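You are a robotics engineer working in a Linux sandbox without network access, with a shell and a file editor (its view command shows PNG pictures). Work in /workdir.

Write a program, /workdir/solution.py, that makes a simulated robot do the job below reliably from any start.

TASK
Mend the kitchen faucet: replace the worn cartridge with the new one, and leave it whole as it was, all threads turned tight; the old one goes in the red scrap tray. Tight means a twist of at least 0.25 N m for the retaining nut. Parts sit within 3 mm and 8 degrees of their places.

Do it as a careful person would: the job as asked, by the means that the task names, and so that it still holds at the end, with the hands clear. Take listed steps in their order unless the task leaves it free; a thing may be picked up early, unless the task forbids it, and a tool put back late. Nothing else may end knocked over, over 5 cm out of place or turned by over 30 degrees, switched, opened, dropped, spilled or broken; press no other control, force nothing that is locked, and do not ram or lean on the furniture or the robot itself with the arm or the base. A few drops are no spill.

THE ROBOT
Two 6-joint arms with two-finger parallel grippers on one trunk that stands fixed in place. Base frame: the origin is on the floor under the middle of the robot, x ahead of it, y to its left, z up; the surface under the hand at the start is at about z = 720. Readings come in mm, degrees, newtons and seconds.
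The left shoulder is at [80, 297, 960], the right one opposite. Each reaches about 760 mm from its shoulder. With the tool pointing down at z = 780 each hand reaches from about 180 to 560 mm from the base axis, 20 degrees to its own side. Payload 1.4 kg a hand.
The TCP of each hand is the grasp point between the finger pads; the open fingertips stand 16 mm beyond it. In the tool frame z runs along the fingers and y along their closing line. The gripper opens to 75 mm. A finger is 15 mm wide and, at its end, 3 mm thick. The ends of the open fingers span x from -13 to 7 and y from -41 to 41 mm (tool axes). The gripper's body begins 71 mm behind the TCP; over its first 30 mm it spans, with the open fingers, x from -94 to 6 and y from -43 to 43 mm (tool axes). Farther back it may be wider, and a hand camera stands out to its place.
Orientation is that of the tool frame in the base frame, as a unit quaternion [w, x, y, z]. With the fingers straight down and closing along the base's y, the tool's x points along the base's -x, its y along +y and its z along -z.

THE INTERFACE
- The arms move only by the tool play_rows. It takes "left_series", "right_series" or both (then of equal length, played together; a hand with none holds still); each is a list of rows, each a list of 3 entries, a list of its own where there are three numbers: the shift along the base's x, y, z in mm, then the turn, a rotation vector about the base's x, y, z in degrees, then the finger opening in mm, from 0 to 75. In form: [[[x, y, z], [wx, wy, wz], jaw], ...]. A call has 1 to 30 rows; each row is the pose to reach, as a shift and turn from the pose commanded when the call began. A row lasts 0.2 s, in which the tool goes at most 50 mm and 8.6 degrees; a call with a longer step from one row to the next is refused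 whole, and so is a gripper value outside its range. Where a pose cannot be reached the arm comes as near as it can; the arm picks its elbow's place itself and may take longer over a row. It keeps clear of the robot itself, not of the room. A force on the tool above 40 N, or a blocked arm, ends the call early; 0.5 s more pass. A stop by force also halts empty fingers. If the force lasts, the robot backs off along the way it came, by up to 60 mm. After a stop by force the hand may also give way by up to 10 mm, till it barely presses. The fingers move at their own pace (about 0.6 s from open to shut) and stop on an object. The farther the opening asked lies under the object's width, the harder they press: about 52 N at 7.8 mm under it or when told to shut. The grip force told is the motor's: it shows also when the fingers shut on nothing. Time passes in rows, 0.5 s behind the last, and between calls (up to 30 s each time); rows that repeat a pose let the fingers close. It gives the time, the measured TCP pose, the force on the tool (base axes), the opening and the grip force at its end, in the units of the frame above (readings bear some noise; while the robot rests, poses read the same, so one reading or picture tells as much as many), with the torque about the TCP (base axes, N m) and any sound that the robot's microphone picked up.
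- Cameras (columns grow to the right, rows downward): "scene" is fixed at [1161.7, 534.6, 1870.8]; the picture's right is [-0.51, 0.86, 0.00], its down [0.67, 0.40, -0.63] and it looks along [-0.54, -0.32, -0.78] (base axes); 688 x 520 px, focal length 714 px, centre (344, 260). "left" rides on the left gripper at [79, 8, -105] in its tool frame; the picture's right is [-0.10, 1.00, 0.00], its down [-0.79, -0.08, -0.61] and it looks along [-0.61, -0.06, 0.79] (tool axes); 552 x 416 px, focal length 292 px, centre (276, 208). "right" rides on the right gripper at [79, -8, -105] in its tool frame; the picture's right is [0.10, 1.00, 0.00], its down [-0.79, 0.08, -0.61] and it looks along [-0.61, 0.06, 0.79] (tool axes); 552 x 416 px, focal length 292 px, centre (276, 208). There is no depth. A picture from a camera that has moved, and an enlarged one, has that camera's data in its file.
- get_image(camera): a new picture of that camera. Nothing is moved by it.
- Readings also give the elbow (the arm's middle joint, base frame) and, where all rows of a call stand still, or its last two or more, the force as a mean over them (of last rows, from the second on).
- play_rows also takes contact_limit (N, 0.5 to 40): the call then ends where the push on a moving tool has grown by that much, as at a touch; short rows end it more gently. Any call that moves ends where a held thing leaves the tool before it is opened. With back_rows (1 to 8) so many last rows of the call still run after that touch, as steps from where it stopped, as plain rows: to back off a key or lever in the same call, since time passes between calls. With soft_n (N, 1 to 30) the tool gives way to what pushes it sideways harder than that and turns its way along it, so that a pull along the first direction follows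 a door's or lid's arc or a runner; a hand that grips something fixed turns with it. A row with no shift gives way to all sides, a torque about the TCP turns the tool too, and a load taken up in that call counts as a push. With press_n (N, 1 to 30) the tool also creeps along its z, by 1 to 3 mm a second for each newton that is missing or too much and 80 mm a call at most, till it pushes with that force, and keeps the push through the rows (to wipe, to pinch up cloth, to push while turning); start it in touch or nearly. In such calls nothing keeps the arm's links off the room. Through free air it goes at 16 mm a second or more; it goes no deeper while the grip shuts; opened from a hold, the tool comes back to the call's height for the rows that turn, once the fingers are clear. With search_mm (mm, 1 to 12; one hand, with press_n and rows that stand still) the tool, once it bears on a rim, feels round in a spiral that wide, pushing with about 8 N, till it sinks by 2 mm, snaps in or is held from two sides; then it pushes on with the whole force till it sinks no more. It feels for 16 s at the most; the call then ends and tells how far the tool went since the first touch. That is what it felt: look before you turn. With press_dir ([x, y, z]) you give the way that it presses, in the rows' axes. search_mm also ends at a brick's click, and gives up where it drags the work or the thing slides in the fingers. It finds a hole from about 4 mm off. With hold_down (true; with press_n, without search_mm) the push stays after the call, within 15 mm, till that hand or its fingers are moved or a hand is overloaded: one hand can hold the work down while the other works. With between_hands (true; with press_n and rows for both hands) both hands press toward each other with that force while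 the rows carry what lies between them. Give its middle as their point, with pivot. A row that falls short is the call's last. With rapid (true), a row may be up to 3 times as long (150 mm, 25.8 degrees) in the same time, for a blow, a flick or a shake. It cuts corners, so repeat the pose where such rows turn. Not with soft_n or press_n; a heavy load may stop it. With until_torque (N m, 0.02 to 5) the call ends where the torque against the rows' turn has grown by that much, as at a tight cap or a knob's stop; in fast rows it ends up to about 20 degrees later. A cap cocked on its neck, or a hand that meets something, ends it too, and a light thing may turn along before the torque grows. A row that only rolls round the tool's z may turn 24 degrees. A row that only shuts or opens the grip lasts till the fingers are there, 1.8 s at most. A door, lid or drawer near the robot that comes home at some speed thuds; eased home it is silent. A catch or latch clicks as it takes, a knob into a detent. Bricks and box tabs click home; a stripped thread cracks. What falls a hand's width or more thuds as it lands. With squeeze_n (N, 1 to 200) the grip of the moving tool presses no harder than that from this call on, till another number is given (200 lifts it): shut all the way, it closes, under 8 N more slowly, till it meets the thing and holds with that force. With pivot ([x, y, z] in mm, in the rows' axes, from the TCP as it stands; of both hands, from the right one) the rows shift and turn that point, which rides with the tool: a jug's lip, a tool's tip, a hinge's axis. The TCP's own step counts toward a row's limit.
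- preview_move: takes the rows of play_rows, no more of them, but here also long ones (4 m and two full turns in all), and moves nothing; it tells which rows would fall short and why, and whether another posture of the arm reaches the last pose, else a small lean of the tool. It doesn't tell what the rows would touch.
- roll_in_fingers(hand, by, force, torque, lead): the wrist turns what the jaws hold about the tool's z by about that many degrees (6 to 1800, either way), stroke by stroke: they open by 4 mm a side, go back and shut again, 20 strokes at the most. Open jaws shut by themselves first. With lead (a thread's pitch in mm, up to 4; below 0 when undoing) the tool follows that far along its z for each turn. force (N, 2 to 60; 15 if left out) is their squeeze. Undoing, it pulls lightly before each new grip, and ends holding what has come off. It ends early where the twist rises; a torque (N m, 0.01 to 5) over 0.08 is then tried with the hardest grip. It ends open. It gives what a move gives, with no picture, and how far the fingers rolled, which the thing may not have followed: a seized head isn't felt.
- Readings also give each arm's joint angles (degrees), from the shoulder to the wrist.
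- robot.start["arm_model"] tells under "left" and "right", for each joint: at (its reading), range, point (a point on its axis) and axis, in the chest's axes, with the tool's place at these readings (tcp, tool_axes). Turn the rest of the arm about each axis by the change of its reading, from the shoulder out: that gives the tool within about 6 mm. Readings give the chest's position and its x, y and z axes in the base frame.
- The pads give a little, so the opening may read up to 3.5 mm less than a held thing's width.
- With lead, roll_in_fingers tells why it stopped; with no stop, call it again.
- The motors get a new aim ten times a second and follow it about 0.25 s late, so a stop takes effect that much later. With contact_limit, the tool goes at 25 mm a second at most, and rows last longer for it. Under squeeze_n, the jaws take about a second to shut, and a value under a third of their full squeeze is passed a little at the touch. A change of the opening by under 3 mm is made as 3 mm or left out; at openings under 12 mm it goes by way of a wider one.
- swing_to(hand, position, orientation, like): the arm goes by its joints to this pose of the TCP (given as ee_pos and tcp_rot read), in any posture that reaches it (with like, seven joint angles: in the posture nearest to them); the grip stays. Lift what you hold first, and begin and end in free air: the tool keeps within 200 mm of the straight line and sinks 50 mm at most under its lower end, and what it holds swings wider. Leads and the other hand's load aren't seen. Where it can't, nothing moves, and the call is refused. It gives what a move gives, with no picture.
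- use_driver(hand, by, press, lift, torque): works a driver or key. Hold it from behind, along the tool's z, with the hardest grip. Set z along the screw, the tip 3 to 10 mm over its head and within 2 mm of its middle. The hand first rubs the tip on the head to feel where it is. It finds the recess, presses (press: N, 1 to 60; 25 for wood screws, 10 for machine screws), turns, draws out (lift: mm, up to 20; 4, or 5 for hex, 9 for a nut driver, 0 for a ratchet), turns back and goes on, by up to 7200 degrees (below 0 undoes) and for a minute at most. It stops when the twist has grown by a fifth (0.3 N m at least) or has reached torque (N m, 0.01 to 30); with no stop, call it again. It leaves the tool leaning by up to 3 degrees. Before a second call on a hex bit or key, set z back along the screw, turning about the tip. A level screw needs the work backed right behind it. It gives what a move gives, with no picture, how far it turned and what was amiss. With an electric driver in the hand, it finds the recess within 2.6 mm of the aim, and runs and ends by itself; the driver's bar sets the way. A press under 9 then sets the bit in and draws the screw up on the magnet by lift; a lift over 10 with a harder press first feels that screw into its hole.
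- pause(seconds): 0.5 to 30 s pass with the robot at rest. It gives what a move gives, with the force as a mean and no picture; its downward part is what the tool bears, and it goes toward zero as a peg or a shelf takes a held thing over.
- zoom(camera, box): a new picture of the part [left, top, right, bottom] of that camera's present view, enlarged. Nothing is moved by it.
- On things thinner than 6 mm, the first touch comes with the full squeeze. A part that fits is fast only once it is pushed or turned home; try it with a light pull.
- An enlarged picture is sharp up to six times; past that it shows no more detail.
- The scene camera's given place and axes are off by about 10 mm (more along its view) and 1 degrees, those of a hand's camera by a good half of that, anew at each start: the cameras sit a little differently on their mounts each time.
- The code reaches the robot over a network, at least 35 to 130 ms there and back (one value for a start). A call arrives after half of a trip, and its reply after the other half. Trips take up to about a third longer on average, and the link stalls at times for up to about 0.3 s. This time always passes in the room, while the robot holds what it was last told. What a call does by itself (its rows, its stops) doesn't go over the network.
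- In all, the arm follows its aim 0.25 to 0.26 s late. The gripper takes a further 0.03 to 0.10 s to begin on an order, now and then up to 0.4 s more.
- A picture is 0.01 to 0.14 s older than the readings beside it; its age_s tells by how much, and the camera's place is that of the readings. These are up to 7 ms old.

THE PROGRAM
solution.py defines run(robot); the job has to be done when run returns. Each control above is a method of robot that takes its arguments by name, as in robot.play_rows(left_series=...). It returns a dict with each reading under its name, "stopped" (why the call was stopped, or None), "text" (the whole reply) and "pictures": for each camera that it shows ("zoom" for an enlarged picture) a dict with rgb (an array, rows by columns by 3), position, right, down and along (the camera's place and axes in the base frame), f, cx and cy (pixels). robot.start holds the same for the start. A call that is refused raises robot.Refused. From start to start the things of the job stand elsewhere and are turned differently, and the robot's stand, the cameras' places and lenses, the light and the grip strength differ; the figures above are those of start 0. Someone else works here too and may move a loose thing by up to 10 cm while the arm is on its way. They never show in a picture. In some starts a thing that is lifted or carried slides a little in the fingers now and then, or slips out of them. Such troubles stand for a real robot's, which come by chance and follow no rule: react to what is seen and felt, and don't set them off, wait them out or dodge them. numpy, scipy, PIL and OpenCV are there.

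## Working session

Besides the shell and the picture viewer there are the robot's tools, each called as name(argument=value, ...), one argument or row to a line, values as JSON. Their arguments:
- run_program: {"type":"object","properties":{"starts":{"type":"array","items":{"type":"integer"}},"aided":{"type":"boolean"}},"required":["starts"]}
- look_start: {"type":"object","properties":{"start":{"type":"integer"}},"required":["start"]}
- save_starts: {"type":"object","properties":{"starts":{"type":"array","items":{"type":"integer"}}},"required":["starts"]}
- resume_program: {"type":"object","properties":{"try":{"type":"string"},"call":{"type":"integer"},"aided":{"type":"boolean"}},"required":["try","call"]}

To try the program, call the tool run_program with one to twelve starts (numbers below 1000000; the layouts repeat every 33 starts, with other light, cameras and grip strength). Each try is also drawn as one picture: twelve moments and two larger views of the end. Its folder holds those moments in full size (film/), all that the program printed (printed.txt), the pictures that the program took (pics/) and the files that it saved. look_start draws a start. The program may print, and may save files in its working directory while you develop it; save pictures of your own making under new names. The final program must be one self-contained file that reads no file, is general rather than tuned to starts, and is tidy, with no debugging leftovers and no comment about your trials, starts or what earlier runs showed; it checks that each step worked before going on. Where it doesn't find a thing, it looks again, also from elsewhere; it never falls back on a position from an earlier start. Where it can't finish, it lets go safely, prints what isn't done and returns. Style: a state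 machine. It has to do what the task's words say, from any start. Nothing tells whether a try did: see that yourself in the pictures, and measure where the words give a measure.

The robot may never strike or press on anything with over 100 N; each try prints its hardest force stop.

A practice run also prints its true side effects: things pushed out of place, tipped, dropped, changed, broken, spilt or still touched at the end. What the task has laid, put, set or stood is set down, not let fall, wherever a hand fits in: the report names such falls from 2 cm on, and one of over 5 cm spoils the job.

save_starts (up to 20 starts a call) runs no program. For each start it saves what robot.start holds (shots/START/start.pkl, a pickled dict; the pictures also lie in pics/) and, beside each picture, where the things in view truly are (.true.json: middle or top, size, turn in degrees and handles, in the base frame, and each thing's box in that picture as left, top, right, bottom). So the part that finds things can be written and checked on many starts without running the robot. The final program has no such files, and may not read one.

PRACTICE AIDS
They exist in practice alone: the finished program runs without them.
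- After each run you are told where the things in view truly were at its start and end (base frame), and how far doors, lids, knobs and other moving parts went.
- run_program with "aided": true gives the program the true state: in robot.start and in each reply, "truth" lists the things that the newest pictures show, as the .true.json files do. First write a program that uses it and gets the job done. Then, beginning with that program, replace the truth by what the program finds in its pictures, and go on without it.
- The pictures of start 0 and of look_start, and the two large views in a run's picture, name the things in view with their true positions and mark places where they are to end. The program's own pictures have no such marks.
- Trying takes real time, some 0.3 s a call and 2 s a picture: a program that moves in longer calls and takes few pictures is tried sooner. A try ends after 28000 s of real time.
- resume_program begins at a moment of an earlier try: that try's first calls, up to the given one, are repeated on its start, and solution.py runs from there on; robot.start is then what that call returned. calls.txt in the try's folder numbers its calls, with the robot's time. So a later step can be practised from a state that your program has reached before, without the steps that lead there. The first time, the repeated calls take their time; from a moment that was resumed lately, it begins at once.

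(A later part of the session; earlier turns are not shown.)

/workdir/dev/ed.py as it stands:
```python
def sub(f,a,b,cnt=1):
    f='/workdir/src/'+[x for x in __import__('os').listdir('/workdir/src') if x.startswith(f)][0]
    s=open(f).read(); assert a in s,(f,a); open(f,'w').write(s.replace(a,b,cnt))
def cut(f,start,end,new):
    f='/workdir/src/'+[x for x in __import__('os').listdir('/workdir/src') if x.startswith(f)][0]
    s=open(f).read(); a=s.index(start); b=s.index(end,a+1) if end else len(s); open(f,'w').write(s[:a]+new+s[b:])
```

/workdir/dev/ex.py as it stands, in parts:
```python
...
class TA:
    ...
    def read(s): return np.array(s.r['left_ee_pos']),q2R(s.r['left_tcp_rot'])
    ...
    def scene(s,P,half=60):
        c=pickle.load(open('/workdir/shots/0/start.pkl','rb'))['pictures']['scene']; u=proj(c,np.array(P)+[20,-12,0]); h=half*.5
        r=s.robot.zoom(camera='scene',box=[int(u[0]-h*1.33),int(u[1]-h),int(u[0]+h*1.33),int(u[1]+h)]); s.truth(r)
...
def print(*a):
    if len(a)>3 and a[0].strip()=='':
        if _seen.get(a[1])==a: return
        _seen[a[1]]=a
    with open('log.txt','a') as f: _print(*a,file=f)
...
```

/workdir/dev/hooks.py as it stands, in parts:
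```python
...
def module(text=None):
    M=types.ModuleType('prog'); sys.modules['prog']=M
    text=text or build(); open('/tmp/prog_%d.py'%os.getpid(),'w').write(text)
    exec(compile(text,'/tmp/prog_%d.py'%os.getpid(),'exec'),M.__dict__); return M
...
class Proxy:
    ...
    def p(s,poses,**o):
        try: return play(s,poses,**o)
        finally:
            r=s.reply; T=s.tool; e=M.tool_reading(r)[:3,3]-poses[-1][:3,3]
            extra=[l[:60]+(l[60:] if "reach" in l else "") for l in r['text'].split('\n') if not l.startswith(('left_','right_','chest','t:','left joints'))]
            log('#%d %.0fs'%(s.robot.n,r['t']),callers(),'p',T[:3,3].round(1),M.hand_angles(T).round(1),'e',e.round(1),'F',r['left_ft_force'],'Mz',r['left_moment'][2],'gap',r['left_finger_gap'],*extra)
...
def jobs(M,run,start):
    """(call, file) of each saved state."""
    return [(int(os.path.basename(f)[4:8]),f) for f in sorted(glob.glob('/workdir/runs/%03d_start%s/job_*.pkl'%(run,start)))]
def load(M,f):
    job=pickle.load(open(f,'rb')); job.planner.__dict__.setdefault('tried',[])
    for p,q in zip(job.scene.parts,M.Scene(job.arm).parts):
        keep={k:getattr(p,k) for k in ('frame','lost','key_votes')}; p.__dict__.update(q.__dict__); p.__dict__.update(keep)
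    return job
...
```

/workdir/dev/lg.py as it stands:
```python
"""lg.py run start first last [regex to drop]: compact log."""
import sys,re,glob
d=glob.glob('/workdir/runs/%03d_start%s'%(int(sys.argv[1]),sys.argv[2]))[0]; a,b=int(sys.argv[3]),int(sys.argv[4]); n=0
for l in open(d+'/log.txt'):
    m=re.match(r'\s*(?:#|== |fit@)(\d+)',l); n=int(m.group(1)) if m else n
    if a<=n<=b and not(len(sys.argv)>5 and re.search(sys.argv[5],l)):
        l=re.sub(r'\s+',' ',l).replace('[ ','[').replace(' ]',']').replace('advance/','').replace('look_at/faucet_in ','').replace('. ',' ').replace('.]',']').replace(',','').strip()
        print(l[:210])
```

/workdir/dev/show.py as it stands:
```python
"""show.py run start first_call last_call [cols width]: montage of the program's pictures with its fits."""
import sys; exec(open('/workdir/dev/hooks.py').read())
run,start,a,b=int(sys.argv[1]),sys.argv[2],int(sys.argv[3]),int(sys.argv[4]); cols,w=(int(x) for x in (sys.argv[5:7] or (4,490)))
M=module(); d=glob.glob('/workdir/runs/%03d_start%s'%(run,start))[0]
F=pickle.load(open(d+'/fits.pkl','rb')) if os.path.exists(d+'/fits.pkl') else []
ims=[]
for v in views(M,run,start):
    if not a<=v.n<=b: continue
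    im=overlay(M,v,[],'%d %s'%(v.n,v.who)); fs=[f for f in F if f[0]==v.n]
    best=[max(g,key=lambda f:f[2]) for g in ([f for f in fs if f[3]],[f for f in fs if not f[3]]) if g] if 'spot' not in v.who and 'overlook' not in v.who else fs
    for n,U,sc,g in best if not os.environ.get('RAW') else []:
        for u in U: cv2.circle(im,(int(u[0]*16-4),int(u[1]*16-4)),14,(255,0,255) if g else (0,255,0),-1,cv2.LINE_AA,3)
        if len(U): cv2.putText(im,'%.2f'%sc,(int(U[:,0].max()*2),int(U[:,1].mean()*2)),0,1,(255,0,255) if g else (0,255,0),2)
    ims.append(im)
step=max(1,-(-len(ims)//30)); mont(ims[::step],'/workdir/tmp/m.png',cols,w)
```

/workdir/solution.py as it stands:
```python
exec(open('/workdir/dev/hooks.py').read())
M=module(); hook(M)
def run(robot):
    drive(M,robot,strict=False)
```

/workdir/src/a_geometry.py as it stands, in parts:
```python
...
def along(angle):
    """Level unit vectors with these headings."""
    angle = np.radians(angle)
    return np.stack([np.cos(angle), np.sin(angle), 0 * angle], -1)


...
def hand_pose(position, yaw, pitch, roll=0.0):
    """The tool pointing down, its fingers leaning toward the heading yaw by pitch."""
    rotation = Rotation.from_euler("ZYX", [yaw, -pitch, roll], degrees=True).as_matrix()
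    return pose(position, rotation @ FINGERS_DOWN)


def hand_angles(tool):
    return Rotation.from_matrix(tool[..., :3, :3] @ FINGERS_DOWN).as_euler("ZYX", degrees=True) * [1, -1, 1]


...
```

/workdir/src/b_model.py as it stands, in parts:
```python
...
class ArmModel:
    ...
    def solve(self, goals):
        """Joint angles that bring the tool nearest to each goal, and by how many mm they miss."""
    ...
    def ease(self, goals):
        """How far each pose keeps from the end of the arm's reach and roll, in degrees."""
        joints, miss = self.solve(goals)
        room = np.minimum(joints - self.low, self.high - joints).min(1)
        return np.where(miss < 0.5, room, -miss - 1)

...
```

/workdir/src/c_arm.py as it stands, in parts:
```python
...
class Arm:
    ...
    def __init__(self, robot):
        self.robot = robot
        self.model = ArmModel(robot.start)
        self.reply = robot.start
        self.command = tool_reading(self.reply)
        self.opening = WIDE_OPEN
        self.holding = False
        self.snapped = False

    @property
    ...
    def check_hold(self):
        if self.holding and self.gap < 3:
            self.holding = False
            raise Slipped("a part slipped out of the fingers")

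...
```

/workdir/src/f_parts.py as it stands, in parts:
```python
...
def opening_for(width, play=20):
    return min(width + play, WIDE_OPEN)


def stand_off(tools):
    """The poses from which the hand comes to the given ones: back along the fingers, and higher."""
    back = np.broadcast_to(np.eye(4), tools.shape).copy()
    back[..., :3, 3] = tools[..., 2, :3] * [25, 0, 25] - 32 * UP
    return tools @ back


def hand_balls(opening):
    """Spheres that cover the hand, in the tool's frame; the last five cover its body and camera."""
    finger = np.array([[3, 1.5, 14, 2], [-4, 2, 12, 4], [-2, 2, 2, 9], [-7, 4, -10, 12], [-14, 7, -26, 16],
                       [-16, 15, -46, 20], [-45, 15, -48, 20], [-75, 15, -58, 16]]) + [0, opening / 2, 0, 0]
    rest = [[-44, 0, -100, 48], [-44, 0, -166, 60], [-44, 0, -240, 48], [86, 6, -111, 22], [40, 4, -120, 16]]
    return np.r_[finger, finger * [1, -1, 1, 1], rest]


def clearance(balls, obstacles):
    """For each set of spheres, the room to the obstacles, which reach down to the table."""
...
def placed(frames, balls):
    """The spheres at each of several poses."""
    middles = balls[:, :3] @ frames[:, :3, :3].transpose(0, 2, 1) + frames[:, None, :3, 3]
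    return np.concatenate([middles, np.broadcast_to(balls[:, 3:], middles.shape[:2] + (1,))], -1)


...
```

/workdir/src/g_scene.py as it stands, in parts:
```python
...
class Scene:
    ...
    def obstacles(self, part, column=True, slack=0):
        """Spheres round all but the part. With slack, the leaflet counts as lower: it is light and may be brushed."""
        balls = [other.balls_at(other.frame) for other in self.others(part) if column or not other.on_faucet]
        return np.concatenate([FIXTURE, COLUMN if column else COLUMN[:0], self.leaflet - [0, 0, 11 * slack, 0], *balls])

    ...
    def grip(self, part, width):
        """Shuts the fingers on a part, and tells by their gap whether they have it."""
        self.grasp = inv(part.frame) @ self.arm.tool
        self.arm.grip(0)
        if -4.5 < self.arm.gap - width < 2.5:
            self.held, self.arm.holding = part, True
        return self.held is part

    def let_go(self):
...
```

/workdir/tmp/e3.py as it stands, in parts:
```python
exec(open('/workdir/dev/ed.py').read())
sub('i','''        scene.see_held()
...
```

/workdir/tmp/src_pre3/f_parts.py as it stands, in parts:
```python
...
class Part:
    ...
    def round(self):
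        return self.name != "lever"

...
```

```bash
cd /workdir && echo S54; grep -E "^==|!!" runs/040_start54/log.txt | sed -n '20,200p' | cut -c1-100 | tr '\n' ';' | sed 's/  \[cpu [0-9]*\]//g'; echo; echo S56; python dev/lg.py 40 56 255 300 'group' | cut -c1-200; echo S63;  python dev/lg.py 40 63 328 345 | cut -c1-200
```

```text
S54
!! TROUBLE Slipped('a part slipped out of the fingers');== 120 RECOVER limit ring;== 122 CHECK limit ring;== 132 NEXT_STEP limit ring;== 132 TAKE nut;== 141 UNSCREW nut;== 219 LIFT nut;== 222 PUT_ASIDE nut;== 229 RELEASE nut;== 232 CHECK nut;== 234 NEXT_STEP nut;== 234 TAKE nylon ring;== 243 LIFT nylon ring;== 246 PUT_ASIDE nylon ring;== 253 RELEASE nylon ring;== 256 CHECK nylon ring;== 258 NEXT_STEP nylon ring;== 263 TAKE worn cartridge;== 271 LIFT worn cartridge;== 274 SCRAP worn cartridge;== 282 RELEASE worn cartridge;== 285 CHECK worn cartridge;== 287 NEXT_STEP worn cartridge;== 287 TAKE new cartridge;== 295 LIFT new cartridge;== 298 MOUNT new cartridge;== 320 PUSH_HOME new cartridge;== 320 RELEASE new cartridge;== 323 CHECK new cartridge;== 325 NEXT_STEP new cartridge;== 325 TAKE nylon ring;== 336 LIFT nylon ring;== 339 MOUNT nylon ring;== 350 PUSH_HOME nylon ring;== 350 RELEASE nylon ring;== 353 CHECK nylon ring;== 355 NEXT_STEP nylon ring;== 355 TAKE nut;== 364 LIFT nut;== 367 MOUNT nut;!! TROUBLE Slipped('a part slipped out of the fingers');== 368 RECOVER nut;== 369 CHECK nut;== 379 TAKE nut;== 387 LIFT nut;== 390 PUT_ASIDE nut;== 397 RELEASE nut;== 400 CHECK nut;== 465 TAKE nut;== 473 LIFT nut;== 476 PUT_ASIDE nut;== 483 RELEASE nut;== 486 CHECK nut;== 496 TAKE nut;== 506 LIFT nut;== 509 PUT_ASIDE nut;!! TROUBLE Slipped('a part slipped out of the fingers');== 510 RECOVER nut;== 511 CHECK nut;== 521 TAKE nut;== 532 LIFT nut;==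 535 PUT_ASIDE nut;== 542 RELEASE nut;== 545 CHECK nut;== 625 TAKE nut;== 635 LIFT nut;== 638 PUT_ASIDE nut;== 645 RELEASE nut;== 648 CHECK nut;== 658 TAKE nut;== 669 LIFT nut;== 672 MOUNT nut;== 672 PUT_ASIDE nut;== 679 RELEASE nut;== 682 CHECK nut;== 684 TAKE nut;== 692 LIFT nut;== 695 MOUNT nut;== 706 PUSH_HOME nut;== 724 SCREW_ON nut;== 770 TIGHTEN nut;== 779 RELEASE nut;== 782 CHECK nut;== 784 NEXT_STEP nut;== 784 TAKE limit ring;== 792 LIFT limit ring;== 795 MOUNT limit ring;== 807 PUSH_HOME limit ring;== 807 RELEASE limit ring;== 810 CHECK limit ring;== 812 NEXT_STEP limit ring;== 812 TAKE dome;== 821 LIFT dome;== 824 MOUNT dome;== 837 PUSH_HOME dome;== 840 SNAP_ON dome;== 843 RELEASE dome;== 846 CHECK dome;== 848 NEXT_STEP dome;== 848 TAKE lever;== 859 LIFT lever;== 862 MOUNT lever;== 875 PUSH_HOME lever;== 875 RELEASE lever;== 878 CHECK lever;== 880 NEXT_STEP lever;== 880 FINISH lever;
S56
fit@256 scrap/see [-32.18 -128.68 -1.9] [90.4 -0.4 -0.8] score 0.67 n 78
fit@256 scrap/see [-30.81 -128.27 -5.55] [90.6 -0.2 -1.3] score 0.74 n 78
fit@256 scrap/see [-33.5 -125.4 2.5] [90.7 -0.4 -0.9] score 0.47 n 78
#257 451s scrap p [-34.4 -127.9 105.5] [-20.1 15.8 -0.5] e [-0.5 0 -2.5] F [-0.5 -0.5 -0.8] Mz -0.03 gap 22.8
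fit@259 set_down/see_held [-33.37 -128.88 52.01] [89.3 0.1 0.2] score 0.65 n 224
#260 455s scrap/set_down p [-34.7 -128.6 69.8] [-20 16 -0.5] e [-0.9 -0.6 -0.1] F [-0.6 0.5 -0.7] Mz 0.03 gap 22.8
#261 458s set_down/press p [-34.8 -129 58.1] [-20 16.1 -0.6] e [-0.9 -1 -11.8] F [0.3 -0.3 -0.9] Mz 0.01 gap 22.8
== 261 RELEASE worn cartridge [cpu 62]
#262 459s release/let_go p [-34.6 -129.4 58.7] [-20 16.1 -0.6] e [-0.7 -1.5 0.6] F [-1.0 0.5 -0.2] Mz 0.0 gap 22.8
#263 460s grip/rest p [-34 -128.6 58.8] [-19.8 16.1 -0.6] e [-0.1 -0.7 0.7] F [-1.4 1.2 -1.0] Mz -0.02 gap 43.7
#264 462s release/back_off p [-42.3 -125.2 113.2] [-19.8 16 -0.6] e [-0.2 -0.5 -0.7] F [2.2 -0.8 0.4] Mz 0.02 gap 43.7
== 264 CHECK worn cartridge [cpu 62]
fit@266 find/see [-32.92 -131.38 4.7] [90.9 0.3 -0.1] score 0.80 n 287
fit@266 find/see [-32.53 -131.62 3.56] [90.7 0.1 0.3] score 0.79 n 287
fit@266 find/see [-33.2 -131.22 5.31] [90.5 0.4 -0.2] score 0.79 n 287
fit@266 see/cartridge_turn [-32.99 -131.35 4.82] [91.2 0.3 -0.1] score 0.79 n 287
== 266 NEXT_STEP worn cartridge [cpu 64]
== 266 TAKE new cartridge [cpu 64]
!! TROUBLE Trouble('the hand cannot get at the new cartridge')
== 266 RECOVER new cartridge [cpu 65]
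#267 467s grip/rest p [-42.4 -125.2 113.3] [-19.8 16 -0.6] e [-0.3 -0.5 -0.6] F [1.8 -0.8 0.5] Mz 0.0 gap 43.7
#268 468s recover/back_off p [-50.4 -122.8 168.9] [-19.6 16 -0.6] e [-0 -1.3 -0.8] F [2.9 -1.2 -0.1] Mz -0.03 gap 43.7
== 268 CHECK new cartridge [cpu 65]
fit@270 find/see [198.83 -179.22 -0.65] [-173.5 -0.8 -0.2] score 0.78 n 292
fit@270 find/see [202.96 -180.83 -3.53] [-173.7 -1.6 0] score 0.72 n 297
fit@270 find/see [195.79 -178.42 1.59] [-174 -0.3 0.1] score 0.81 n 291
fit@270 see/cartridge_turn [198.71 -179.13 -0.41] [-173.3 -0.5 -0.1] score 0.79 n 291
== 270 TAKE new cartridge [cpu 66]
#271 475s take p [163.2 -164.1 114.8] [-22.2 69.3 -1.2] e [-0.2 -0.9 3.6] F [0.5 -0.4 0.0] Mz 0.03 gap 33.8
fit@273 take/see [201.3 -176.79 0.77] [-172.5 -0.7 -0.2] score 0.70 n 193
fit@273 take/see [205.79 -179.23 0.85] [-172.7 -0.9 -0.2] score 0.55 n 198
fit@273 take/see [197.62 -175.08 2.29] [-173.6 -0.4 0.3] score 0.73 n 195
#274 480s take p [191.2 -173.1 79.6] [-21.7 69.6 -1.2] e [0.7 -1.1 2.2] F [-2.0 1.2 0.2] Mz -0.01 gap 33.8
fit@276 take/see [199.97 -176.43 2.88] [-173.1 -0.9 -0] score 0.54 n 196
fit@276 take/see [200.22 -176.67 2.85] [-173.1 -1.1 0.1] score 0.56 n 197
fit@276 take/see [199.96 -176.43 2.88] [-173 -0.9 0] score 0.54 n 196
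#277 483s take/settle p [192.5 -172.8 79.6] [-21.9 69.7 -0.9] e [0.4 -0.4 1.2] F [-2.6 1.4 0.9] Mz -0.02 gap 33.8
#278 484s take/settle p [192.4 -172.2 79.4] [-21.7 69.1 -1.4] e [0.4 0.2 1] F [-2.7 1.2 0.6] Mz 0.02 gap 33.8
#279 485s grip/rest p [192.8 -172.9 79.6] [-21.9 69.1 -1.2] e [0.8 -0.6 1.2] F [0.8 -1.4 1.4] Mz 0.0 gap 15.0
== 279 LIFT new cartridge [cpu 68]
#280 487s lift p [190.6 -171.1 97.5] [-22 68.4 -1.1] e [-1.4 1.3 -7.3] F [2.3 -0.8 -1.3] Mz 0.03 gap 15.0
fit@282 lift/see_held [195.52 -173.85 19.5] [-174 -2.5 -2] score 0.58 n 189
fit@282 lift/see_held [195.6 -173.86 20.55] [-172.5 0.3 0.1] score 0.62 n 191
fit@282 lift/see_held [195.37 -173.72 20.57] [-171.6 0.3 0.1] score 0.61 n 192
fit@282 lift/see_held [187.83 -168.89 19.21] [-172.3 -6.5 -3.5] score 0.47 n 163
fit@282 lift/see_held [187.53 -170.05 19.94] [-172 -5 -2.7] score 0.48 n 172
fit@282 lift/see_held [195.98 -173.92 -1.18] [-173.1 -2.7 -1.4] score 0.38 n 222
fit@282 lift/see_held [196.03 -173.9 -1.18] [-173.2 -2.7 -1.4] score 0.38 n 222
== 282 MOUNT new cartridge [cpu 71]
== 282 PUT_ASIDE new cartridge [cpu 71]
#283 495s put_aside p [130.1 -115.8 123.3] [-57.5 58.7 -1.9] e [-1.7 1.1 -1.3] F [0.1 -0.5 0.3] Mz 0.06 gap 11.3
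fit@287 set_down/see_held [124.53 -109.26 45.28] [149.4 -12.1 -6.1] score 0.56 n 188
fit@287 set_down/see_held [123.96 -108.56 45.55] [148.6 -12.1 -5.7] score 0.59 n 188
fit@287 set_down/see_held [123.82 -108.4 45.59] [148.2 -12.1 -5.6] score 0.58 n 187
fit@287 set_down/see_held [122.17 -104.7 45.09] [149.5 -17.3 -9.3] score 0.46 n 154
fit@287 set_down/see_held [122.22 -104.86 45.12] [148.7 -17.1 -9.2] score 0.45 n 154
fit@287 set_down/see_held [128.78 -106.78 23.52] [150.5 -11.4 -6.6] score 0.33 n 222
fit@287 set_down/see_held [128.76 -106.61 23.51] [150.4 -11.4 -6.7] score 0.33 n 222
#288 502s put_aside/set_down p [130.4 -116.8 90.3] [-59 59.7 -0.2] e [-0.6 0.4 -1.3] F [-0.4 0.2 0.7] Mz 0.01 gap 11.3
#289 505s set_down/press p [133.2 -117.4 79.6] [-59.9 60.4 0.8] e [2.4 -0.3 -12] F [-1.1 0.9 1.8] Mz 0.01 gap 11.3
== 289 RELEASE new cartridge [cpu 75]
#290 506s release/let_go p [133.1 -117.5 80.2] [-59.9 60.4 0.9] e [2.3 -0.5 0.6] F [0.1 -0.4 2.3] Mz -0.03 gap 11.3
#291 507s grip/rest p [131.1 -117.5 78] [-59.3 60.2 0.2] e [0.3 -0.4 -1.7] F [-1.1 -0.7 0.4] Mz 0.0 gap 32.2
#292 509s release/back_off p [117.4 -93.2 115.6] [-58.9 60.1 0.3] e [0.9 0.1 -4.9] F [1.9 -1.0 -0.5] Mz 0.02 gap 32.2
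== 292 CHECK new cartridge [cpu 75]
#293 512s find/overlook p [-1.8 -56.1 220.8] [-23.2 20.3 -0.3] e [0.6 -0.3 -2.2] F [0.1 0.1 0.7] Mz -0.04 gap 32.2
#296 515s spotted/overlook p [-12 -49.8 204.3] [-22.6 29.6 0] e [-0.6 0.3 -4.1] F [0.7 0.1 -0.2] Mz 0.0 gap 32.2
fit@300 spotted/identify [138.14 -114.75 -0.79] [-151.5 -0.3 -0.6] score 0.71 n 295
fit@300 spotted/identify [137.76 -114.58 -0.41] [-147.9 -0.2 -0.6] score 0.72 n 295
fit@300 spotted/identify [161.85 -141.92 20.78] [-105.5 89.9 -171.2] score 0.24 n 188
fit@300 spotted/identify [163.21 -142.29 20.57] [111.3 90 42] score 0.28 n 223
fit@300 spotted/identify [160.07 -140.96 18.33] [-27.4 83.4 -97.8] score 0.28 n 215
S63
#328 555s release/back_off p [-6.8 4.2 170.3] [-20.2 16 -0.3] e [1.7 -0.1 0.2] F [0.1 -0.2 -0.6] Mz -0.02 gap 57.8
== 328 CHECK nylon ring [cpu 77]
fit@330 group [0.11 -0.45 -0.7] [-0.1 -0.1 -0.1] score 0.78 n 438
fit@330 find/see [1.37 0.12 93.37] [89.8 0.3 -0.4] score 0.83 n 125
== 330 NEXT_STEP nylon ring [cpu 78]
== 330 TAKE nut [cpu 78]
#331 560s take p [-124.1 98.6 82.7] [-10 12.6 0.1] e [0.6 0.1 2] F [-0.5 -0.8 1.4] Mz 0.05 gap 69.7
fit@333 take/see [-116.6 98.74 1.25] [-10 -0.5 0.1] score 0.75 n 291
fit@333 take/see [-116.46 98.7 1.09] [-10 -0.5 0.1] score 0.75 n 291
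fit@333 take/see [-116.96 98.83 1.69] [-11.1 -0.3 0.1] score 0.72 n 290
#334 566s take p [-118.8 98.8 28.1] [-10.1 12.6 0.2] e [0 -0.3 1.2] F [-0.8 -0.1 1.4] Mz -0.01 gap 69.7
fit@336 take/see [-102.42 105.99 3.79] [-0.8 -0.5 0.1] score 0.08 n 290
fit@336 take/see [-102.74 106.42 -1.02] [-1 -0.5 0.2] score 0.07 n 288
fit@336 take/see [-99.93 104.73 7.75] [-0.7 -0.4 0.1] score 0.03 n 301
!! TROUBLE Trouble('the nut is not where it was')
== 336 RECOVER nut [cpu 81]
#337 570s grip/rest p [-118.9 98.8 28] [-10.1 12.6 0.2] e [-0.2 -0.3 1.1] F [0.7 0.1 0.5] Mz 0.04 gap 69.7
#338 572s recover/back_off p [-124.9 100.3 82.5] [-10 12.5 0.2] e [0.6 0.1 -0.6] F [1.7 0.2 -0.6] Mz 0.01 gap 69.7
== 338 CHECK nut [cpu 81]
fit@340 find/see [-106.13 84.41 2.81] [-22.8 -0.5 0.1] score 0.02 n 290
fit@340 find/see [-107.72 92.5 -1.75] [2.2 -0.4 0.1] score 0.02 n 317
fit@340 find/see [-107.98 86.22 6.42] [2.1 -0.5 0.1] score 0.02 n 305
#341 577s find/overlook p [-157.3 105 198.6] [-7.7 0.3 -0.1] e [0.5 -0.6 1] F [-1.7 0.0 -0.3] Mz -0.02 gap 69.7
fit@345 find/see [-107.08 86.95 2.14] [-19.2 -0.5 0.1] score 0.01 n 304
fit@345 find/see [-107.03 84.77 -1.95] [-16.4 -0.5 0.1] score 0.02 n 305
fit@345 find/see [-107.63 87.51 5.92] [-16.4 -0.4 0.1] score 0.02 n 293
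```

```bash
cd /workdir && cat > tmp/e4.py <<'X'
exec(open('/workdir/dev/ed.py').read())
sub('c','''        if self.holding and self.gap < 3:
''','''        if self.holding and (self.gap < self.least_gap or "left the tool" in self.reply["text"]):
''')
sub('c','''        self.holding = False
        self.snapped = False
''','''        self.holding, self.least_gap = False, 0.0
        self.snapped = False
''')
sub('g','''            self.held, self.arm.holding = part, True
''','''            self.held, self.arm.holding = part, True
            self.arm.least_gap = 8 if "cartridge" in part.name else max(width - 7, width / 3)
''')
X
python tmp/e4.py; cat > tmp/p8.py <<'X'
exec(open('/workdir/dev/hooks.py').read())
M=module()
j=load(M,[f for k,f in jobs(M,40,56) if k==266][1]); S=j.scene; P=j.planner; p=S.new; print(j.state,p.frame[:3,3],S.model.shoulder,S.model.fitted[:3])
def show(j):
    S=j.scene; p=S.new
    for pl,sl in((20,0),(10,7)):
        tools=(p.frame@p.grasps)[:,-3:]; T=tools.reshape(-1,4,4)
        e=S.model.ease(T).reshape(36,3); e2=S.model.ease(M.stand_off(T)).reshape(36,3)
        hand=M.hand_balls(M.opening_for(24,pl)); b=M.placed(T,hand); sw=np.concatenate([b,M.placed(M.stand_off(T),hand)],1)
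        c=(M.clearance(sw,S.obstacles(p,True,sl))+sl).reshape(36,3)
        ang=M.hand_angles(T)[:,0].reshape(36,3)
        for i in np.argsort(-e[:,2])[:5]: print(ang[i,0].round(),e[i].round(1),e2[i].round(1),c[i].round(1),(b[...,2]-b[...,3]).reshape(36,3,-1)[i,:,-5:].min(1).round(1))
show(j)
j=load(M,[f for k,f in jobs(M,40,56) if k==270][0]); print(j.scene.new.frame[:3,3]); show(j)
X
python tmp/p8.py;  python dev/lg.py 40 24 362 379 | cut -c1-220
```

```text
State.TAKE [ 201.18 -184.49   -0.02] [-474.75  132.83  204.09] [534.75 167.07 714.91]
-25.0 [-17.1 -10.5   1.3] [ 6.6 19.3 30.6] [28.2 23.7 25.9] [12.6  9.1 13.5]
-15.0 [-18.6 -12.2  -2.6] [ 1.4 16.4 28.3] [19.3 18.1 20.1] [12.7  9.2 13.6]
-35.0 [-18.9 -12.5  -2.9] [ 0.2 15.8 27.9] [19.4 19.2 23.5] [12.5  9.  13.4]
-6.0 [-23.1 -17.3  -8.6] [-6.3  4.2 20.4] [13.8 14.9 18.1] [12.7  9.2 13.6]
-44.0 [-23.7 -17.9  -9.3] [-7.   2.1 19.3] [18.2 18.  22.5] [12.2  8.7 13.1]
-25.0 [-17.1 -10.5   1.3] [ 6.6 19.3 30.6] [35.2 30.7 32.9] [12.6  9.1 13.5]
-15.0 [-18.6 -12.2  -2.6] [ 1.4 16.4 28.3] [26.3 25.1 27.1] [12.7  9.2 13.6]
-35.0 [-18.9 -12.5  -2.9] [ 0.2 15.8 27.9] [26.4 26.2 30.5] [12.5  9.  13.4]
-6.0 [-23.1 -17.3  -8.6] [-6.3  4.2 20.4] [20.8 21.9 25.1] [12.7  9.2 13.6]
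-44.0 [-23.7 -17.9  -9.3] [-7.   2.1 19.3] [25.2 25.  29.5] [12.2  8.7 13.1]
[ 198.83 -179.22   -0.65]
-23.0 [-13.3  -6.6   9.5] [13.6 23.9 34. ] [23.8 19.2 21.3] [10.9  7.5 11.9]
-33.0 [-14.5  -8.    6.6] [10.8 21.8 32.3] [15.3 15.  19.2] [10.8  7.3 11.7]
-13.0 [-15.3  -8.9   4.4] [ 8.8 20.4 31.2] [15.3 14.9 16.8] [11.   7.5 12. ]
-43.0 [-18.9 -13.   -4. ] [-2.3 13.  25.6] [11.7 11.5 16.1] [10.6  7.1 11.5]
-4.0 [-20.4 -14.7  -6. ] [-4.1  9.2 23. ] [10.7 11.8 15. ] [11.   7.6 12. ]
-23.0 [-13.3  -6.6   9.5] [13.6 23.9 34. ] [30.8 26.2 28.3] [10.9  7.5 11.9]
-33.0 [-14.5  -8.    6.6] [10.8 21.8 32.3] [22.3 22.  26.2] [10.8  7.3 11.7]
-13.0 [-15.3  -8.9   4.4] [ 8.8 20.4 31.2] [22.3 21.9 23.8] [11.   7.5 12. ]
-43.0 [-18.9 -13.   -4. ] [-2.3 13.  25.6] [18.7 18.5 23.1] [10.6  7.1 11.5]
-4.0 [-20.4 -14.7  -6. ] [-4.1  9.2 23. ] [17.7 18.8 22. ] [11.   7.6 12. ]
#362 615s grip/rest p [58.3 129.7 18.4] [-10 15.9 -0.1] e [-1.2 -0.4 -1.8] F [-2.0 -0.3 0.0] Mz 0.03 gap 48.2
== 362 LIFT nut [cpu 94]
#363 616s lift p [59.1 129.3 45.5] [-9.9 15.5 -0] e [-0.6 -0.7 -4] F [-1.5 0.6 -1.3] Mz 0.01 gap 48.2
fit@365 lift/see_held [64.17 128.82 27.68] [-10.2 -0.2 0.2] score 0.65 n 248
== 365 MOUNT nut [cpu 95]
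#366 621s mount p [-8.1 0.2 167.1] [-19.8 14.7 -0.8] e [-3.7 -1.6 -4.6] F [2.2 -0.7 -1.0] Mz -0.03 gap 48.2
fit@368 group [0.53 0.2 0.9] [-0.1 0.1 0.2] score 0.72 n 553
fit@368 mount/see_held [-4.09 -2.05 148.02] [-20.1 0.7 -0.6] score 0.65 n 245
#369 624s mount/settle p [-4.6 0.7 168.7] [-19.6 15.4 -0.3] e [-0.2 -1.3 0.1] F [2.6 -0.4 -0.6] Mz -0.04 gap 48.2
#370 626s mount p [-7.8 4.5 126.5] [-19.4 21.2 0] e [0.9 1 0.4] F [2.0 -0.5 0.0] Mz 0.03 gap 48.2
fit@372 group [1.03 0.94 0.97] [-0.1 0.1 0.3] score 0.71 n 389
fit@372 mount/see_held [-2.03 1.84 108.2] [-19.5 -5.8 0.2] score 0.63 n 237
#373 635s mount/press p [-2.2 2 104.8] [-19.7 15.9 -0.1] e [2.1 0.3 -21.5] F [0.9 -0.8 2.5] Mz -0.02 gap 48.2
fit@375 group [0.76 0.87 -0.43] [0.1 -0 -0] score 0.68 n 300
fit@375 mount/see_held [3 0.01 87.64] [-19.9 -0.2 0.3] score 0.62 n 212
== 375 PUSH_HOME nut [cpu 98]
#376 644s push_home/press p [-1.8 1.5 105.6] [-19.3 15.7 -0.3] e [0.7 0.6 2.4] F [-2.2 0.4 2.5] Mz -0.01 gap 48.2
fit@378 group [0.99 0.5 -1.26] [-0 -0 0] score 0.65 n 293
fit@378 push_home/see_held [2.77 0.55 87.76] [-19.2 -0.2 -0.1] score 0.61 n 209
#379 652s push_home/press p [-2.1 1.6 106.4] [-19.4 15.8 -0.2] e [0.6 0.6 3] F [-0.8 0.1 3.4] Mz 0.02 gap 48.2
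```

```bash
cd /workdir && python dev/lg.py 40 54 367 468 'group' | grep -v "score 0.[0-3]" | cut -c1-170
```

```text
fit@367 lift/see_held [80.77 130.2 27.71] [-10.3 -0.5 -0.1] score 0.64 n 249
== 367 MOUNT nut [cpu 87]
#368 612s mount p [44.3 81.2 171] [-15 24 -0.1] e [48.8 78.3 -2.8] F [0.5 -0.2 0.1] Mz -0.02 gap 0.0 heard: thud stopped in row 6 (left hand): the held thing left the too
!! TROUBLE Slipped('a part slipped out of the fingers')
== 368 RECOVER nut [cpu 87]
#369 614s grip/rest p [44.4 80.9 171.3] [-15.1 24 -0.2] e [0.1 -0.3 0.3] F [0.3 -0.4 0.9] Mz 0.01 gap 69.4
== 369 CHECK nut [cpu 87]
#370 616s find/overlook p [-45.7 107.2 224.9] [-11.4 9.9 -0.1] e [0.5 -1 0.4] F [1.8 -0.3 -0.2] Mz 0.01 gap 69.4
#373 619s spotted/overlook p [-6 155.7 199.7] [-4.4 10.3 -0.1] e [1 -0.5 2.2] F [0.3 0.4 0.4] Mz 0.01 gap 69.4
fit@377 spotted/identify [43.61 146.86 23.57] [178.1 -89.2 -23.1] score 0.50 n 336
fit@377 spotted/identify [43.89 146.79 23.2] [179 -88.7 -24] score 0.51 n 336
fit@377 spotted/identify [42.83 147.33 24.17] [66.8 -71.7 89.5] score 0.65 n 314
fit@379 spotted/see [42.85 147.42 24.37] [66.6 -72.1 89.7] score 0.66 n 317
fit@379 spotted/see [43.44 147.32 23.48] [66 -72 90.4] score 0.67 n 317
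fit@379 spotted/see [42.25 147.53 25.31] [67 -72.1 89.2] score 0.66 n 317
== 379 TAKE nut [cpu 97]
#380 643s take p [31.6 137.7 87.9] [-28.7 24.6 13.2] e [-1 0.5 1.2] F [-0.2 0.2 1.0] Mz 0.0 gap 69.4
fit@382 take/see [42.51 146.61 24.8] [65.4 -72.2 90.5] score 0.57 n 307
fit@382 take/see [47.16 144.91 21.36] [66.8 -72.2 88.2] score 0.40 n 307
fit@382 take/see [41.28 146.89 25.94] [66.8 -72.1 89.8] score 0.55 n 307
#383 648s take p [46.4 141.3 36.9] [-29.6 24.1 13.6] e [-1.4 0.1 -0.7] F [-2.1 0.1 0.5] Mz 0.01 gap 69.4
fit@385 take/see [41.68 148.16 25.31] [64.5 -72.4 91.4] score 0.62 n 307
fit@385 take/see [41.17 148.28 25.61] [65.8 -72.2 90.3] score 0.61 n 307
#386 652s take/settle p [47.2 142.9 35.3] [-29.7 24.2 13.8] e [-1.1 0.1 -0] F [-0.3 0.3 0.2] Mz 0.01 gap 69.4
#387 654s grip/rest p [47.7 142.8 35.5] [-29.8 24.3 13.6] e [-0.6 0.1 0.2] F [0.0 -0.4 3.1] Mz -0.03 gap 48.4
== 387 LIFT nut [cpu 108]
#388 655s lift p [46.4 143.6 60.6] [-29.6 23.9 13.3] e [-1.9 0.7 -4.6] F [0.6 0.4 -1.2] Mz 0.01 gap 48.4
fit@390 lift/see_held [40.73 148.23 50.38] [64.1 -72.3 91.6] score 0.56 n 280
fit@390 lift/see_held [40.69 148.26 50.39] [64.5 -72.8 91.1] score 0.56 n 280
fit@390 lift/see_held [40.67 148.28 50.38] [64.6 -72.9 91.1] score 0.57 n 278
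fit@390 lift/see_held [39.53 149.99 49.34] [17.2 -62 148] score 0.40 n 184
fit@390 lift/see_held [39.47 149.8 49.46] [16.3 -62.2 148] score 0.41 n 183
== 390 PUT_ASIDE nut [cpu 111]
#391 671s put_aside p [5.7 -148.4 80.9] [-38.7 24.9 0.1] e [0 -0.1 0.9] F [-0.8 0.6 -0.8] Mz -0.04 gap 48.4
fit@395 set_down/see_held [0.32 -144.03 70.16] [51.1 -60.6 90.1] score 0.63 n 279
#396 676s put_aside/set_down p [4.1 -147 47.1] [-38.5 24.5 -0] e [-1.6 1.2 0] F [-1.0 2.0 0.0] Mz -0.02 gap 48.4
#397 678s set_down/press p [4.5 -146.8 37.5] [-38.5 24.6 -0.1] e [-1.2 1.4 -9.6] F [-0.3 -0.3 3.4] Mz 0.04 gap 48.4
== 397 RELEASE nut [cpu 118]
#398 679s release/let_go p [4.8 -147.4 38.5] [-38.5 24.7 -0.1] e [-0.9 0.8 1] F [-3.1 2.2 -0.4] Mz -0.01 gap 48.4
#399 681s grip/rest p [5.9 -148.3 40.1] [-38.7 25 0] e [0.2 -0.1 2.6] F [-0.4 -0.4 0.1] Mz 0.01 gap 69.4
#400 682s release/back_off p [-4.8 -138.9 91.3] [-38.5 24.7 -0.1] e [-0.1 0.6 -0.2] F [0.0 0.0 -0.3] Mz 0.0 gap 69.4
== 400 CHECK nut [cpu 118]
#401 685s find/overlook p [-104.7 -60.7 205.2] [-34.8 19.6 0.1] e [-0.7 0.1 1.4] F [1.3 -1.1 -0.1] Mz -0.03 gap 69.4
#404 688s spotted/overlook p [-86 -75.3 221] [-34.7 20.1 0.1] e [-0.5 0.8 2.1] F [-1.3 0.9 -0.2] Mz -0.02 gap 69.4
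fit@408 spotted/identify [-1.65 -147.01 25.64] [-71.3 -89.3 -147.8] score 0.50 n 313
fit@408 spotted/identify [-1.75 -146.6 26.31] [-132.1 -83.9 -86.3] score 0.58 n 336
#409 702s spotted/overlook p [27.3 102.7 192.3] [-10 29.7 -0] e [-0.9 -1.2 0.3] F [1.9 0.5 -1.1] Mz -0.02 gap 69.4
#414 715s on_the_faucet/overlook p [-92.5 43.5 245] [-20.9 20.5 -0.2] e [0.8 -0.6 -2.2] F [0.8 -0.4 -0.4] Mz 0.01 gap 69.4
#419 722s find/overlook p [-178.1 -66.9 224.2] [-41.3 10.4 -0.2] e [-0 0.3 -0.3] F [-0.1 0.7 0.0] Mz -0.01 gap 69.4
#422 726s spotted/overlook p [38.4 27.3 193.8] [-18.2 29.6 0.3] e [0.1 1.1 1.7] F [-1.9 0.2 -0.7] Mz 0.01 gap 69.4
#427 739s find/overlook p [-43.2 -93.4 190] [-47.1 20.2 0.1] e [-0.4 0.1 0.8] F [-2.0 0.7 -0.6] Mz 0.03 gap 69.4
#430 742s spotted/overlook p [73.8 38.6 193.4] [-15.7 29.7 -0.1] e [-0.2 -1.2 1.3] F [-2.4 0.9 -0.9] Mz -0.01 gap 69.4
#435 755s find/overlook p [-136.2 133.9 190.5] [-9.6 -0 -0] e [1.5 -0.2 -1.7] F [1.4 -0.9 0.3] Mz 0.0 gap 69.4
#438 760s spotted/overlook p [-83.7 -150.8 220.4] [-41.4 20 0.2] e [0.4 2.3 1.5] F [-1.4 1.2 0.0] Mz 0.03 gap 69.4
#443 772s spotted/overlook p [-141.6 -145.3 217.1] [-45.6 19.6 0] e [1.4 0.9 -1.8] F [2.1 -1.8 0.7] Mz 0.01 gap 69.4
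#448 785s find/overlook p [-24.8 144.5 204.2] [-6.3 20.3 -0] e [0.1 0.3 0.2] F [-0.6 0.8 0.4] Mz 0.0 gap 69.4
#451 789s spotted/overlook p [-11.9 -144.8 193.3] [-35.9 30.1 -0.1] e [-0.9 -1.9 1.2] F [-1.8 1.2 -1.0] Mz 0.01 gap 69.4
#456 803s find/overlook p [-85.3 -38.5 208] [-94.2 10.3 -0.2] e [-0.8 -1.2 -1.9] F [1.3 0.2 1.0] Mz 0.0 gap 69.4
#459 806s spotted/overlook p [-71.8 -19.2 203.1] [-95.6 19.6 0] e [-1.3 2 -1] F [1.1 -0.3 0.5] Mz 0.0 gap 69.4
fit@463 spotted/identify [-4.12 -148.98 25.92] [-42.7 -89.7 -176.1] score 0.49 n 317
fit@463 spotted/identify [-3.98 -147.42 27.74] [-148.7 -83.3 -68.7] score 0.54 n 336
fit@465 spotted/see [-4.26 -148.01 26.84] [-27 -89.7 168.3] score 0.49 n 317
fit@465 spotted/see [-2.92 -152.13 23.21] [-61.9 -89.8 -159.7] score 0.40 n 314
fit@465 spotted/see [-4.73 -145.99 28.8] [161 -90 -19.5] score 0.50 n 317
== 465 TAKE nut [cpu 190]
#466 824s take p [-11.1 -142 92] [-39.2 29.9 0] e [-0.1 0.5 2.5] F [0.0 -1.0 -0.1] Mz 0.04 gap 69.4
fit@468 take/see [-2.98 -144.81 27.92] [-169.9 -89.9 -48.6] score 0.49 n 307
fit@468 take/see [-3.57 -144.37 28.47] [140.1 -89.7 1.5] score 0.48 n 307
```

save_starts(
  starts=[10022,10055,10088,10121,10154,10187,10220,10253,10286,10319,10015,10048,10081,10114,10147,10180,10213,10246,10279,10312],
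)

```text
shots/10022: start.pkl, pics/000_scene.true.json, pics/000_right.true.json, pics/000_left.true.json
shots/10055: start.pkl, pics/000_scene.true.json, pics/000_right.true.json, pics/000_left.true.json
shots/10088: start.pkl, pics/000_scene.true.json, pics/000_right.true.json, pics/000_left.true.json
shots/10121: start.pkl, pics/000_scene.true.json, pics/000_right.true.json, pics/000_left.true.json
shots/10154: start.pkl, pics/000_scene.true.json, pics/000_right.true.json, pics/000_left.true.json
shots/10187: start.pkl, pics/000_scene.true.json, pics/000_right.true.json, pics/000_left.true.json
shots/10220: start.pkl, pics/000_scene.true.json, pics/000_right.true.json, pics/000_left.true.json
shots/10253: start.pkl, pics/000_scene.true.json, pics/000_right.true.json, pics/000_left.true.json
shots/10286: start.pkl, pics/000_scene.true.json, pics/000_right.true.json, pics/000_left.true.json
shots/10319: start.pkl, pics/000_scene.true.json, pics/000_right.true.json, pics/000_left.true.json
shots/10015: start.pkl, pics/000_scene.true.json, pics/000_right.true.json, pics/000_left.true.json
shots/10048: start.pkl, pics/000_scene.true.json, pics/000_right.true.json, pics/000_left.true.json
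shots/10081: start.pkl, pics/000_scene.true.json, pics/000_right.true.json, pics/000_left.true.json
shots/10114: start.pkl, pics/000_scene.true.json, pics/000_right.true.json, pics/000_left.true.json
shots/10147: start.pkl, pics/000_scene.true.json, pics/000_right.true.json, pics/000_left.true.json
shots/10180: start.pkl, pics/000_scene.true.json, pics/000_right.true.json, pics/000_left.true.json
shots/10213: start.pkl, pics/000_scene.true.json, pics/000_right.true.json, pics/000_left.true.json
shots/10246: start.pkl, pics/000_scene.true.json, pics/000_right.true.json, pics/000_left.true.json
shots/10279: start.pkl, pics/000_scene.true.json, pics/000_right.true.json, pics/000_left.true.json
shots/10312: start.pkl, pics/000_scene.true.json, pics/000_right.true.json, pics/000_left.true.json
```

```bash
cd /workdir && python - <<'X'
import json,glob,numpy as np
for s in [10022, 10055, 10088, 10121, 10154, 10187, 10220, 10253, 10286, 10319, 10015, 10048, 10081, 10114, 10147, 10180, 10213, 10246, 10279, 10312]:
    d={}
    for f in glob.glob('/workdir/shots/%d/pics/*.true.json'%s):
        for t in json.load(open(f)): d[t['name']]=t['centre']
    c=d.get('new cartridge'); print(s,s%33,c,c and round(np.hypot(c[0]-60,c[1]-300)),d.get('dome cover'),d.get('scrap tray'),d.get('faucet leaflet'))
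X
python dev/show.py 40 54 404 410 3 640 2>&1 | tail -3
```

```text
Traceback (most recent call last):
  File "<stdin>", line 5, in <module>
TypeError: string indices must be integers, not 'str'
```

View /workdir/tmp/m.png

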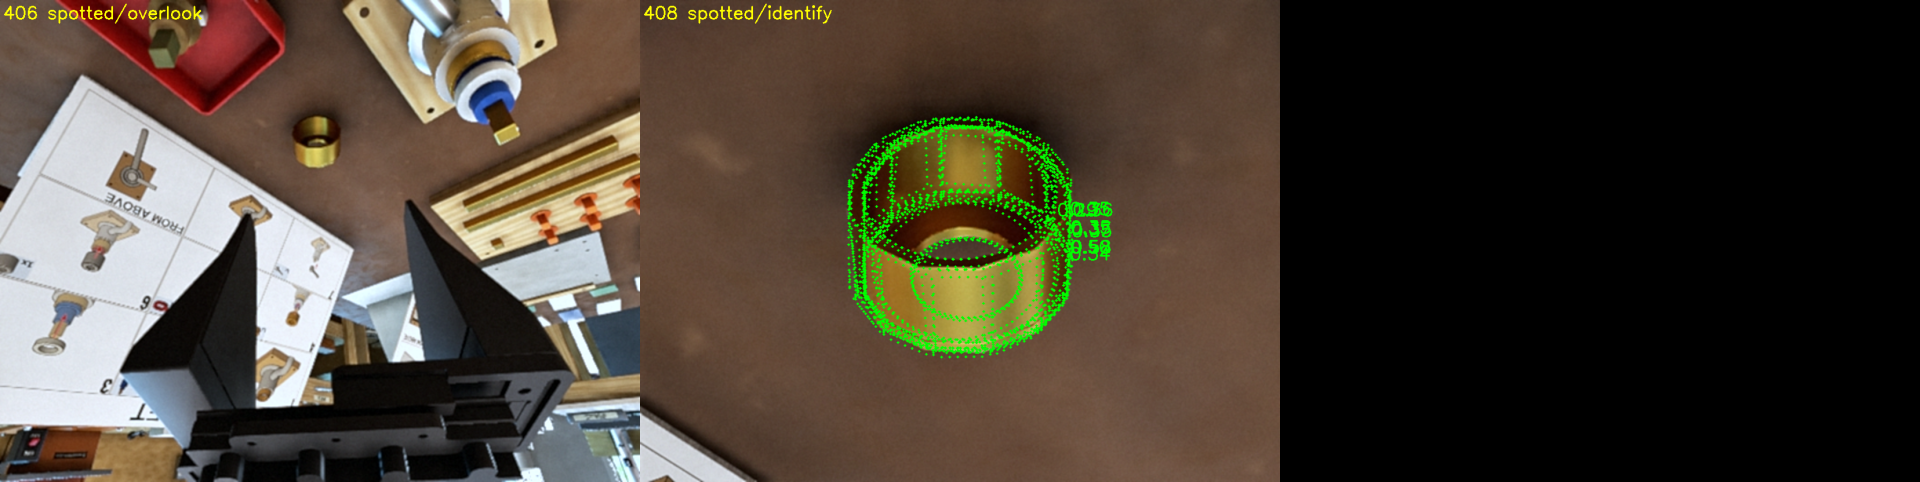

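```bash
cd /workdir && python - <<'X'
import json,glob,numpy as np
for s in [10022, 10055, 10088, 10121, 10154, 10187, 10220, 10253, 10286, 10319, 10015, 10048, 10081, 10114, 10147, 10180, 10213, 10246, 10279, 10312]:
    d={}
    for f in glob.glob('/workdir/shots/%d/pics/*.true.json'%s):
        T=json.load(open(f))
        for t in (T if isinstance(T,list) else T['things']): d[t['name']]=t['centre']
    c=d.get('new cartridge'); print(s,s%33,c,c and round(np.hypot(c[0]-60,c[1]-300)),d.get('dome cover'),d.get('scrap tray'),d.get('faucet leaflet'))
X
cat > tmp/p9.py <<'X'
exec(open('/workdir/dev/hooks.py').read())
M=module()
j=load(M,[f for k,f in jobs(M,40,56) if k==266][1]); S=j.scene; m=S.model; p=S.new
print(m.shoulder, m.low, m.high)
u=M.along(-25.)
for pitch,tips in((50,38),(60,38),(64,45),(70,65),(70,72),(74,68),(76,72),(80,74),(84,76)):
    ds=np.arange(690,780.)
    T=[]
    for d in ds:
        g=M.hand_pose([0,0,0],-25,pitch); g[:2,3]=-g[:2,:3]@M.PAD+(m.shoulder+d*u)[:2]; g[2,3]=tips-g[2,:3]@M.FINGERTIP; T.append(g)
    T=np.array(T); e=m.ease(T); b=M.placed(T[:1],M.hand_balls(30))
    print(pitch,tips,'reach ease4',ds[e>4].max(initial=0),'ease0',ds[e>-1.6].max(initial=0),'body clear %.1f'%(b[0,-5:,2]-b[0,-5:,3]).min(),'all %.1f'%(b[0,:,2]-b[0,:,3]).min(), m.solve(T[[np.flatnonzero(e>0)[-1]]])[0].round())
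X
python tmp/p9.py
```

```text
[-474.75  132.83  204.09] [-146.  -86.   26.  -86.    4. -116.] [171. 116. 173.  86. 176. 116.]
50 38 reach ease4 693.0 ease0 697.0 body clear 35.8 all 35.8 [[26. 84. 26. 20. 93. -1.]]
60 38 reach ease4 724.0 ease0 727.0 body clear 9.6 all 9.6 [[26. 87. 27.  6. 93. -1.]]
64 45 reach ease4 734.0 ease0 737.0 body clear 6.1 all 6.1 [[26. 88. 28.  1. 93. -1.]]
70 65 reach ease4 748.0 ease0 751.0 body clear 10.6 all 10.6 [[26. 88. 26. -5. 93. -1.]]
70 72 reach ease4 749.0 ease0 752.0 body clear 17.6 all 17.6 [[26. 87. 27. -5. 93. -1.]]
74 68 reach ease4 755.0 ease0 758.0 body clear 3.4 all 3.4 [[ 26.  90.  26. -10.  93.  -1.]]
76 72 reach ease4 759.0 ease0 762.0 body clear 2.4 all 2.4 [[ 26.  90.  27. -13.  93.  -1.]]
80 74 reach ease4 763.0 ease0 766.0 body clear -5.4 all -5.4 [[ 26.  92.  26. -18.  93.  -1.]]
84 76 reach ease4 766.0 ease0 769.0 body clear -13.0 all -13.0 [[ 26.  94.  26. -24.  93.  -1.]]Traceback (most recent call last):
  File "<stdin>", line 6, in <module>
KeyError: 'centre'
```

```bash
cd /workdir && python - <<'X'
import json,glob,numpy as np
for s in [10022, 10055, 10088, 10121, 10154, 10187, 10220, 10253, 10286, 10319, 10015, 10048, 10081, 10114, 10147, 10180, 10213, 10246, 10279, 10312]:
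    d={}
    for f in glob.glob('/workdir/shots/%d/pics/*.true.json'%s):
        T=json.load(open(f))
        for t in (T if isinstance(T,list) else T['things']): d[t['name']]=t.get('centre')
    c=d.get('new cartridge'); print(s,s%33,c,c and round(np.hypot(c[0]-60,c[1]-300)),d.get('dome cover'),d.get('scrap tray'),d.get('faucet leaflet'))
X
```

```text
10022 23 [725.0, -8.0, 760.0] 733 [530.0, 170.0, 817.0] [496.0, 43.0, 737.0] None
10055 23 [725.0, -8.0, 760.0] 733 [530.0, 170.0, 817.0] [496.0, 43.0, 737.0] None
10088 23 [725.0, -8.0, 760.0] 733 [530.0, 170.0, 817.0] [496.0, 43.0, 737.0] None
10121 23 [725.0, -8.0, 760.0] 733 [530.0, 170.0, 817.0] [496.0, 43.0, 737.0] None
10154 23 [725.0, -8.0, 760.0] 733 [530.0, 170.0, 817.0] [496.0, 43.0, 737.0] None
10187 23 [725.0, -8.0, 760.0] 733 [530.0, 170.0, 817.0] [496.0, 43.0, 737.0] None
10220 23 [725.0, -8.0, 760.0] 733 [530.0, 170.0, 817.0] [496.0, 43.0, 737.0] None
10253 23 [725.0, -8.0, 760.0] 733 [530.0, 170.0, 817.0] [496.0, 43.0, 737.0] None
10286 23 [725.0, -8.0, 760.0] 733 [530.0, 170.0, 817.0] [496.0, 43.0, 737.0] None
10319 23 [725.0, -8.0, 760.0] 733 [530.0, 170.0, 817.0] [496.0, 43.0, 737.0] None
10015 16 [675.0, -59.0, 760.0] 712 [480.0, 120.0, 817.0] [330.0, -30.0, 737.0] [579.0, -239.0, 853.0]
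10048 16 [675.0, -60.0, 760.0] 713 [480.0, 120.0, 817.0] [330.0, -30.0, 737.0] [578.0, -239.0, 853.0]
10081 16 [675.0, -60.0, 760.0] 713 [480.0, 120.0, 817.0] [330.0, -30.0, 737.0] [578.0, -239.0, 853.0]
10114 16 [675.0, -60.0, 760.0] 713 [480.0, 120.0, 817.0] [330.0, -30.0, 737.0] [578.0, -239.0, 853.0]
10147 16 [675.0, -59.0, 760.0] 712 [480.0, 120.0, 817.0] [330.0, -30.0, 737.0] [579.0, -239.0, 853.0]
10180 16 [675.0, -60.0, 760.0] 713 [480.0, 120.0, 817.0] [330.0, -30.0, 737.0] [578.0, -239.0, 853.0]
10213 16 [675.0, -60.0, 760.0] 713 [480.0, 120.0, 817.0] [330.0, -30.0, 737.0] [578.0, -239.0, 853.0]
10246 16 [675.0, -59.0, 760.0] 712 [480.0, 120.0, 817.0] [330.0, -30.0, 737.0] [579.0, -239.0, 853.0]
10279 16 [675.0, -60.0, 760.0] 713 [480.0, 120.0, 817.0] [330.0, -30.0, 737.0] [578.0, -239.0, 853.0]
10312 16 [675.0, -59.0, 760.0] 712 [480.0, 120.0, 817.0] [330.0, -30.0, 737.0] [579.0, -239.0, 853.0]
```

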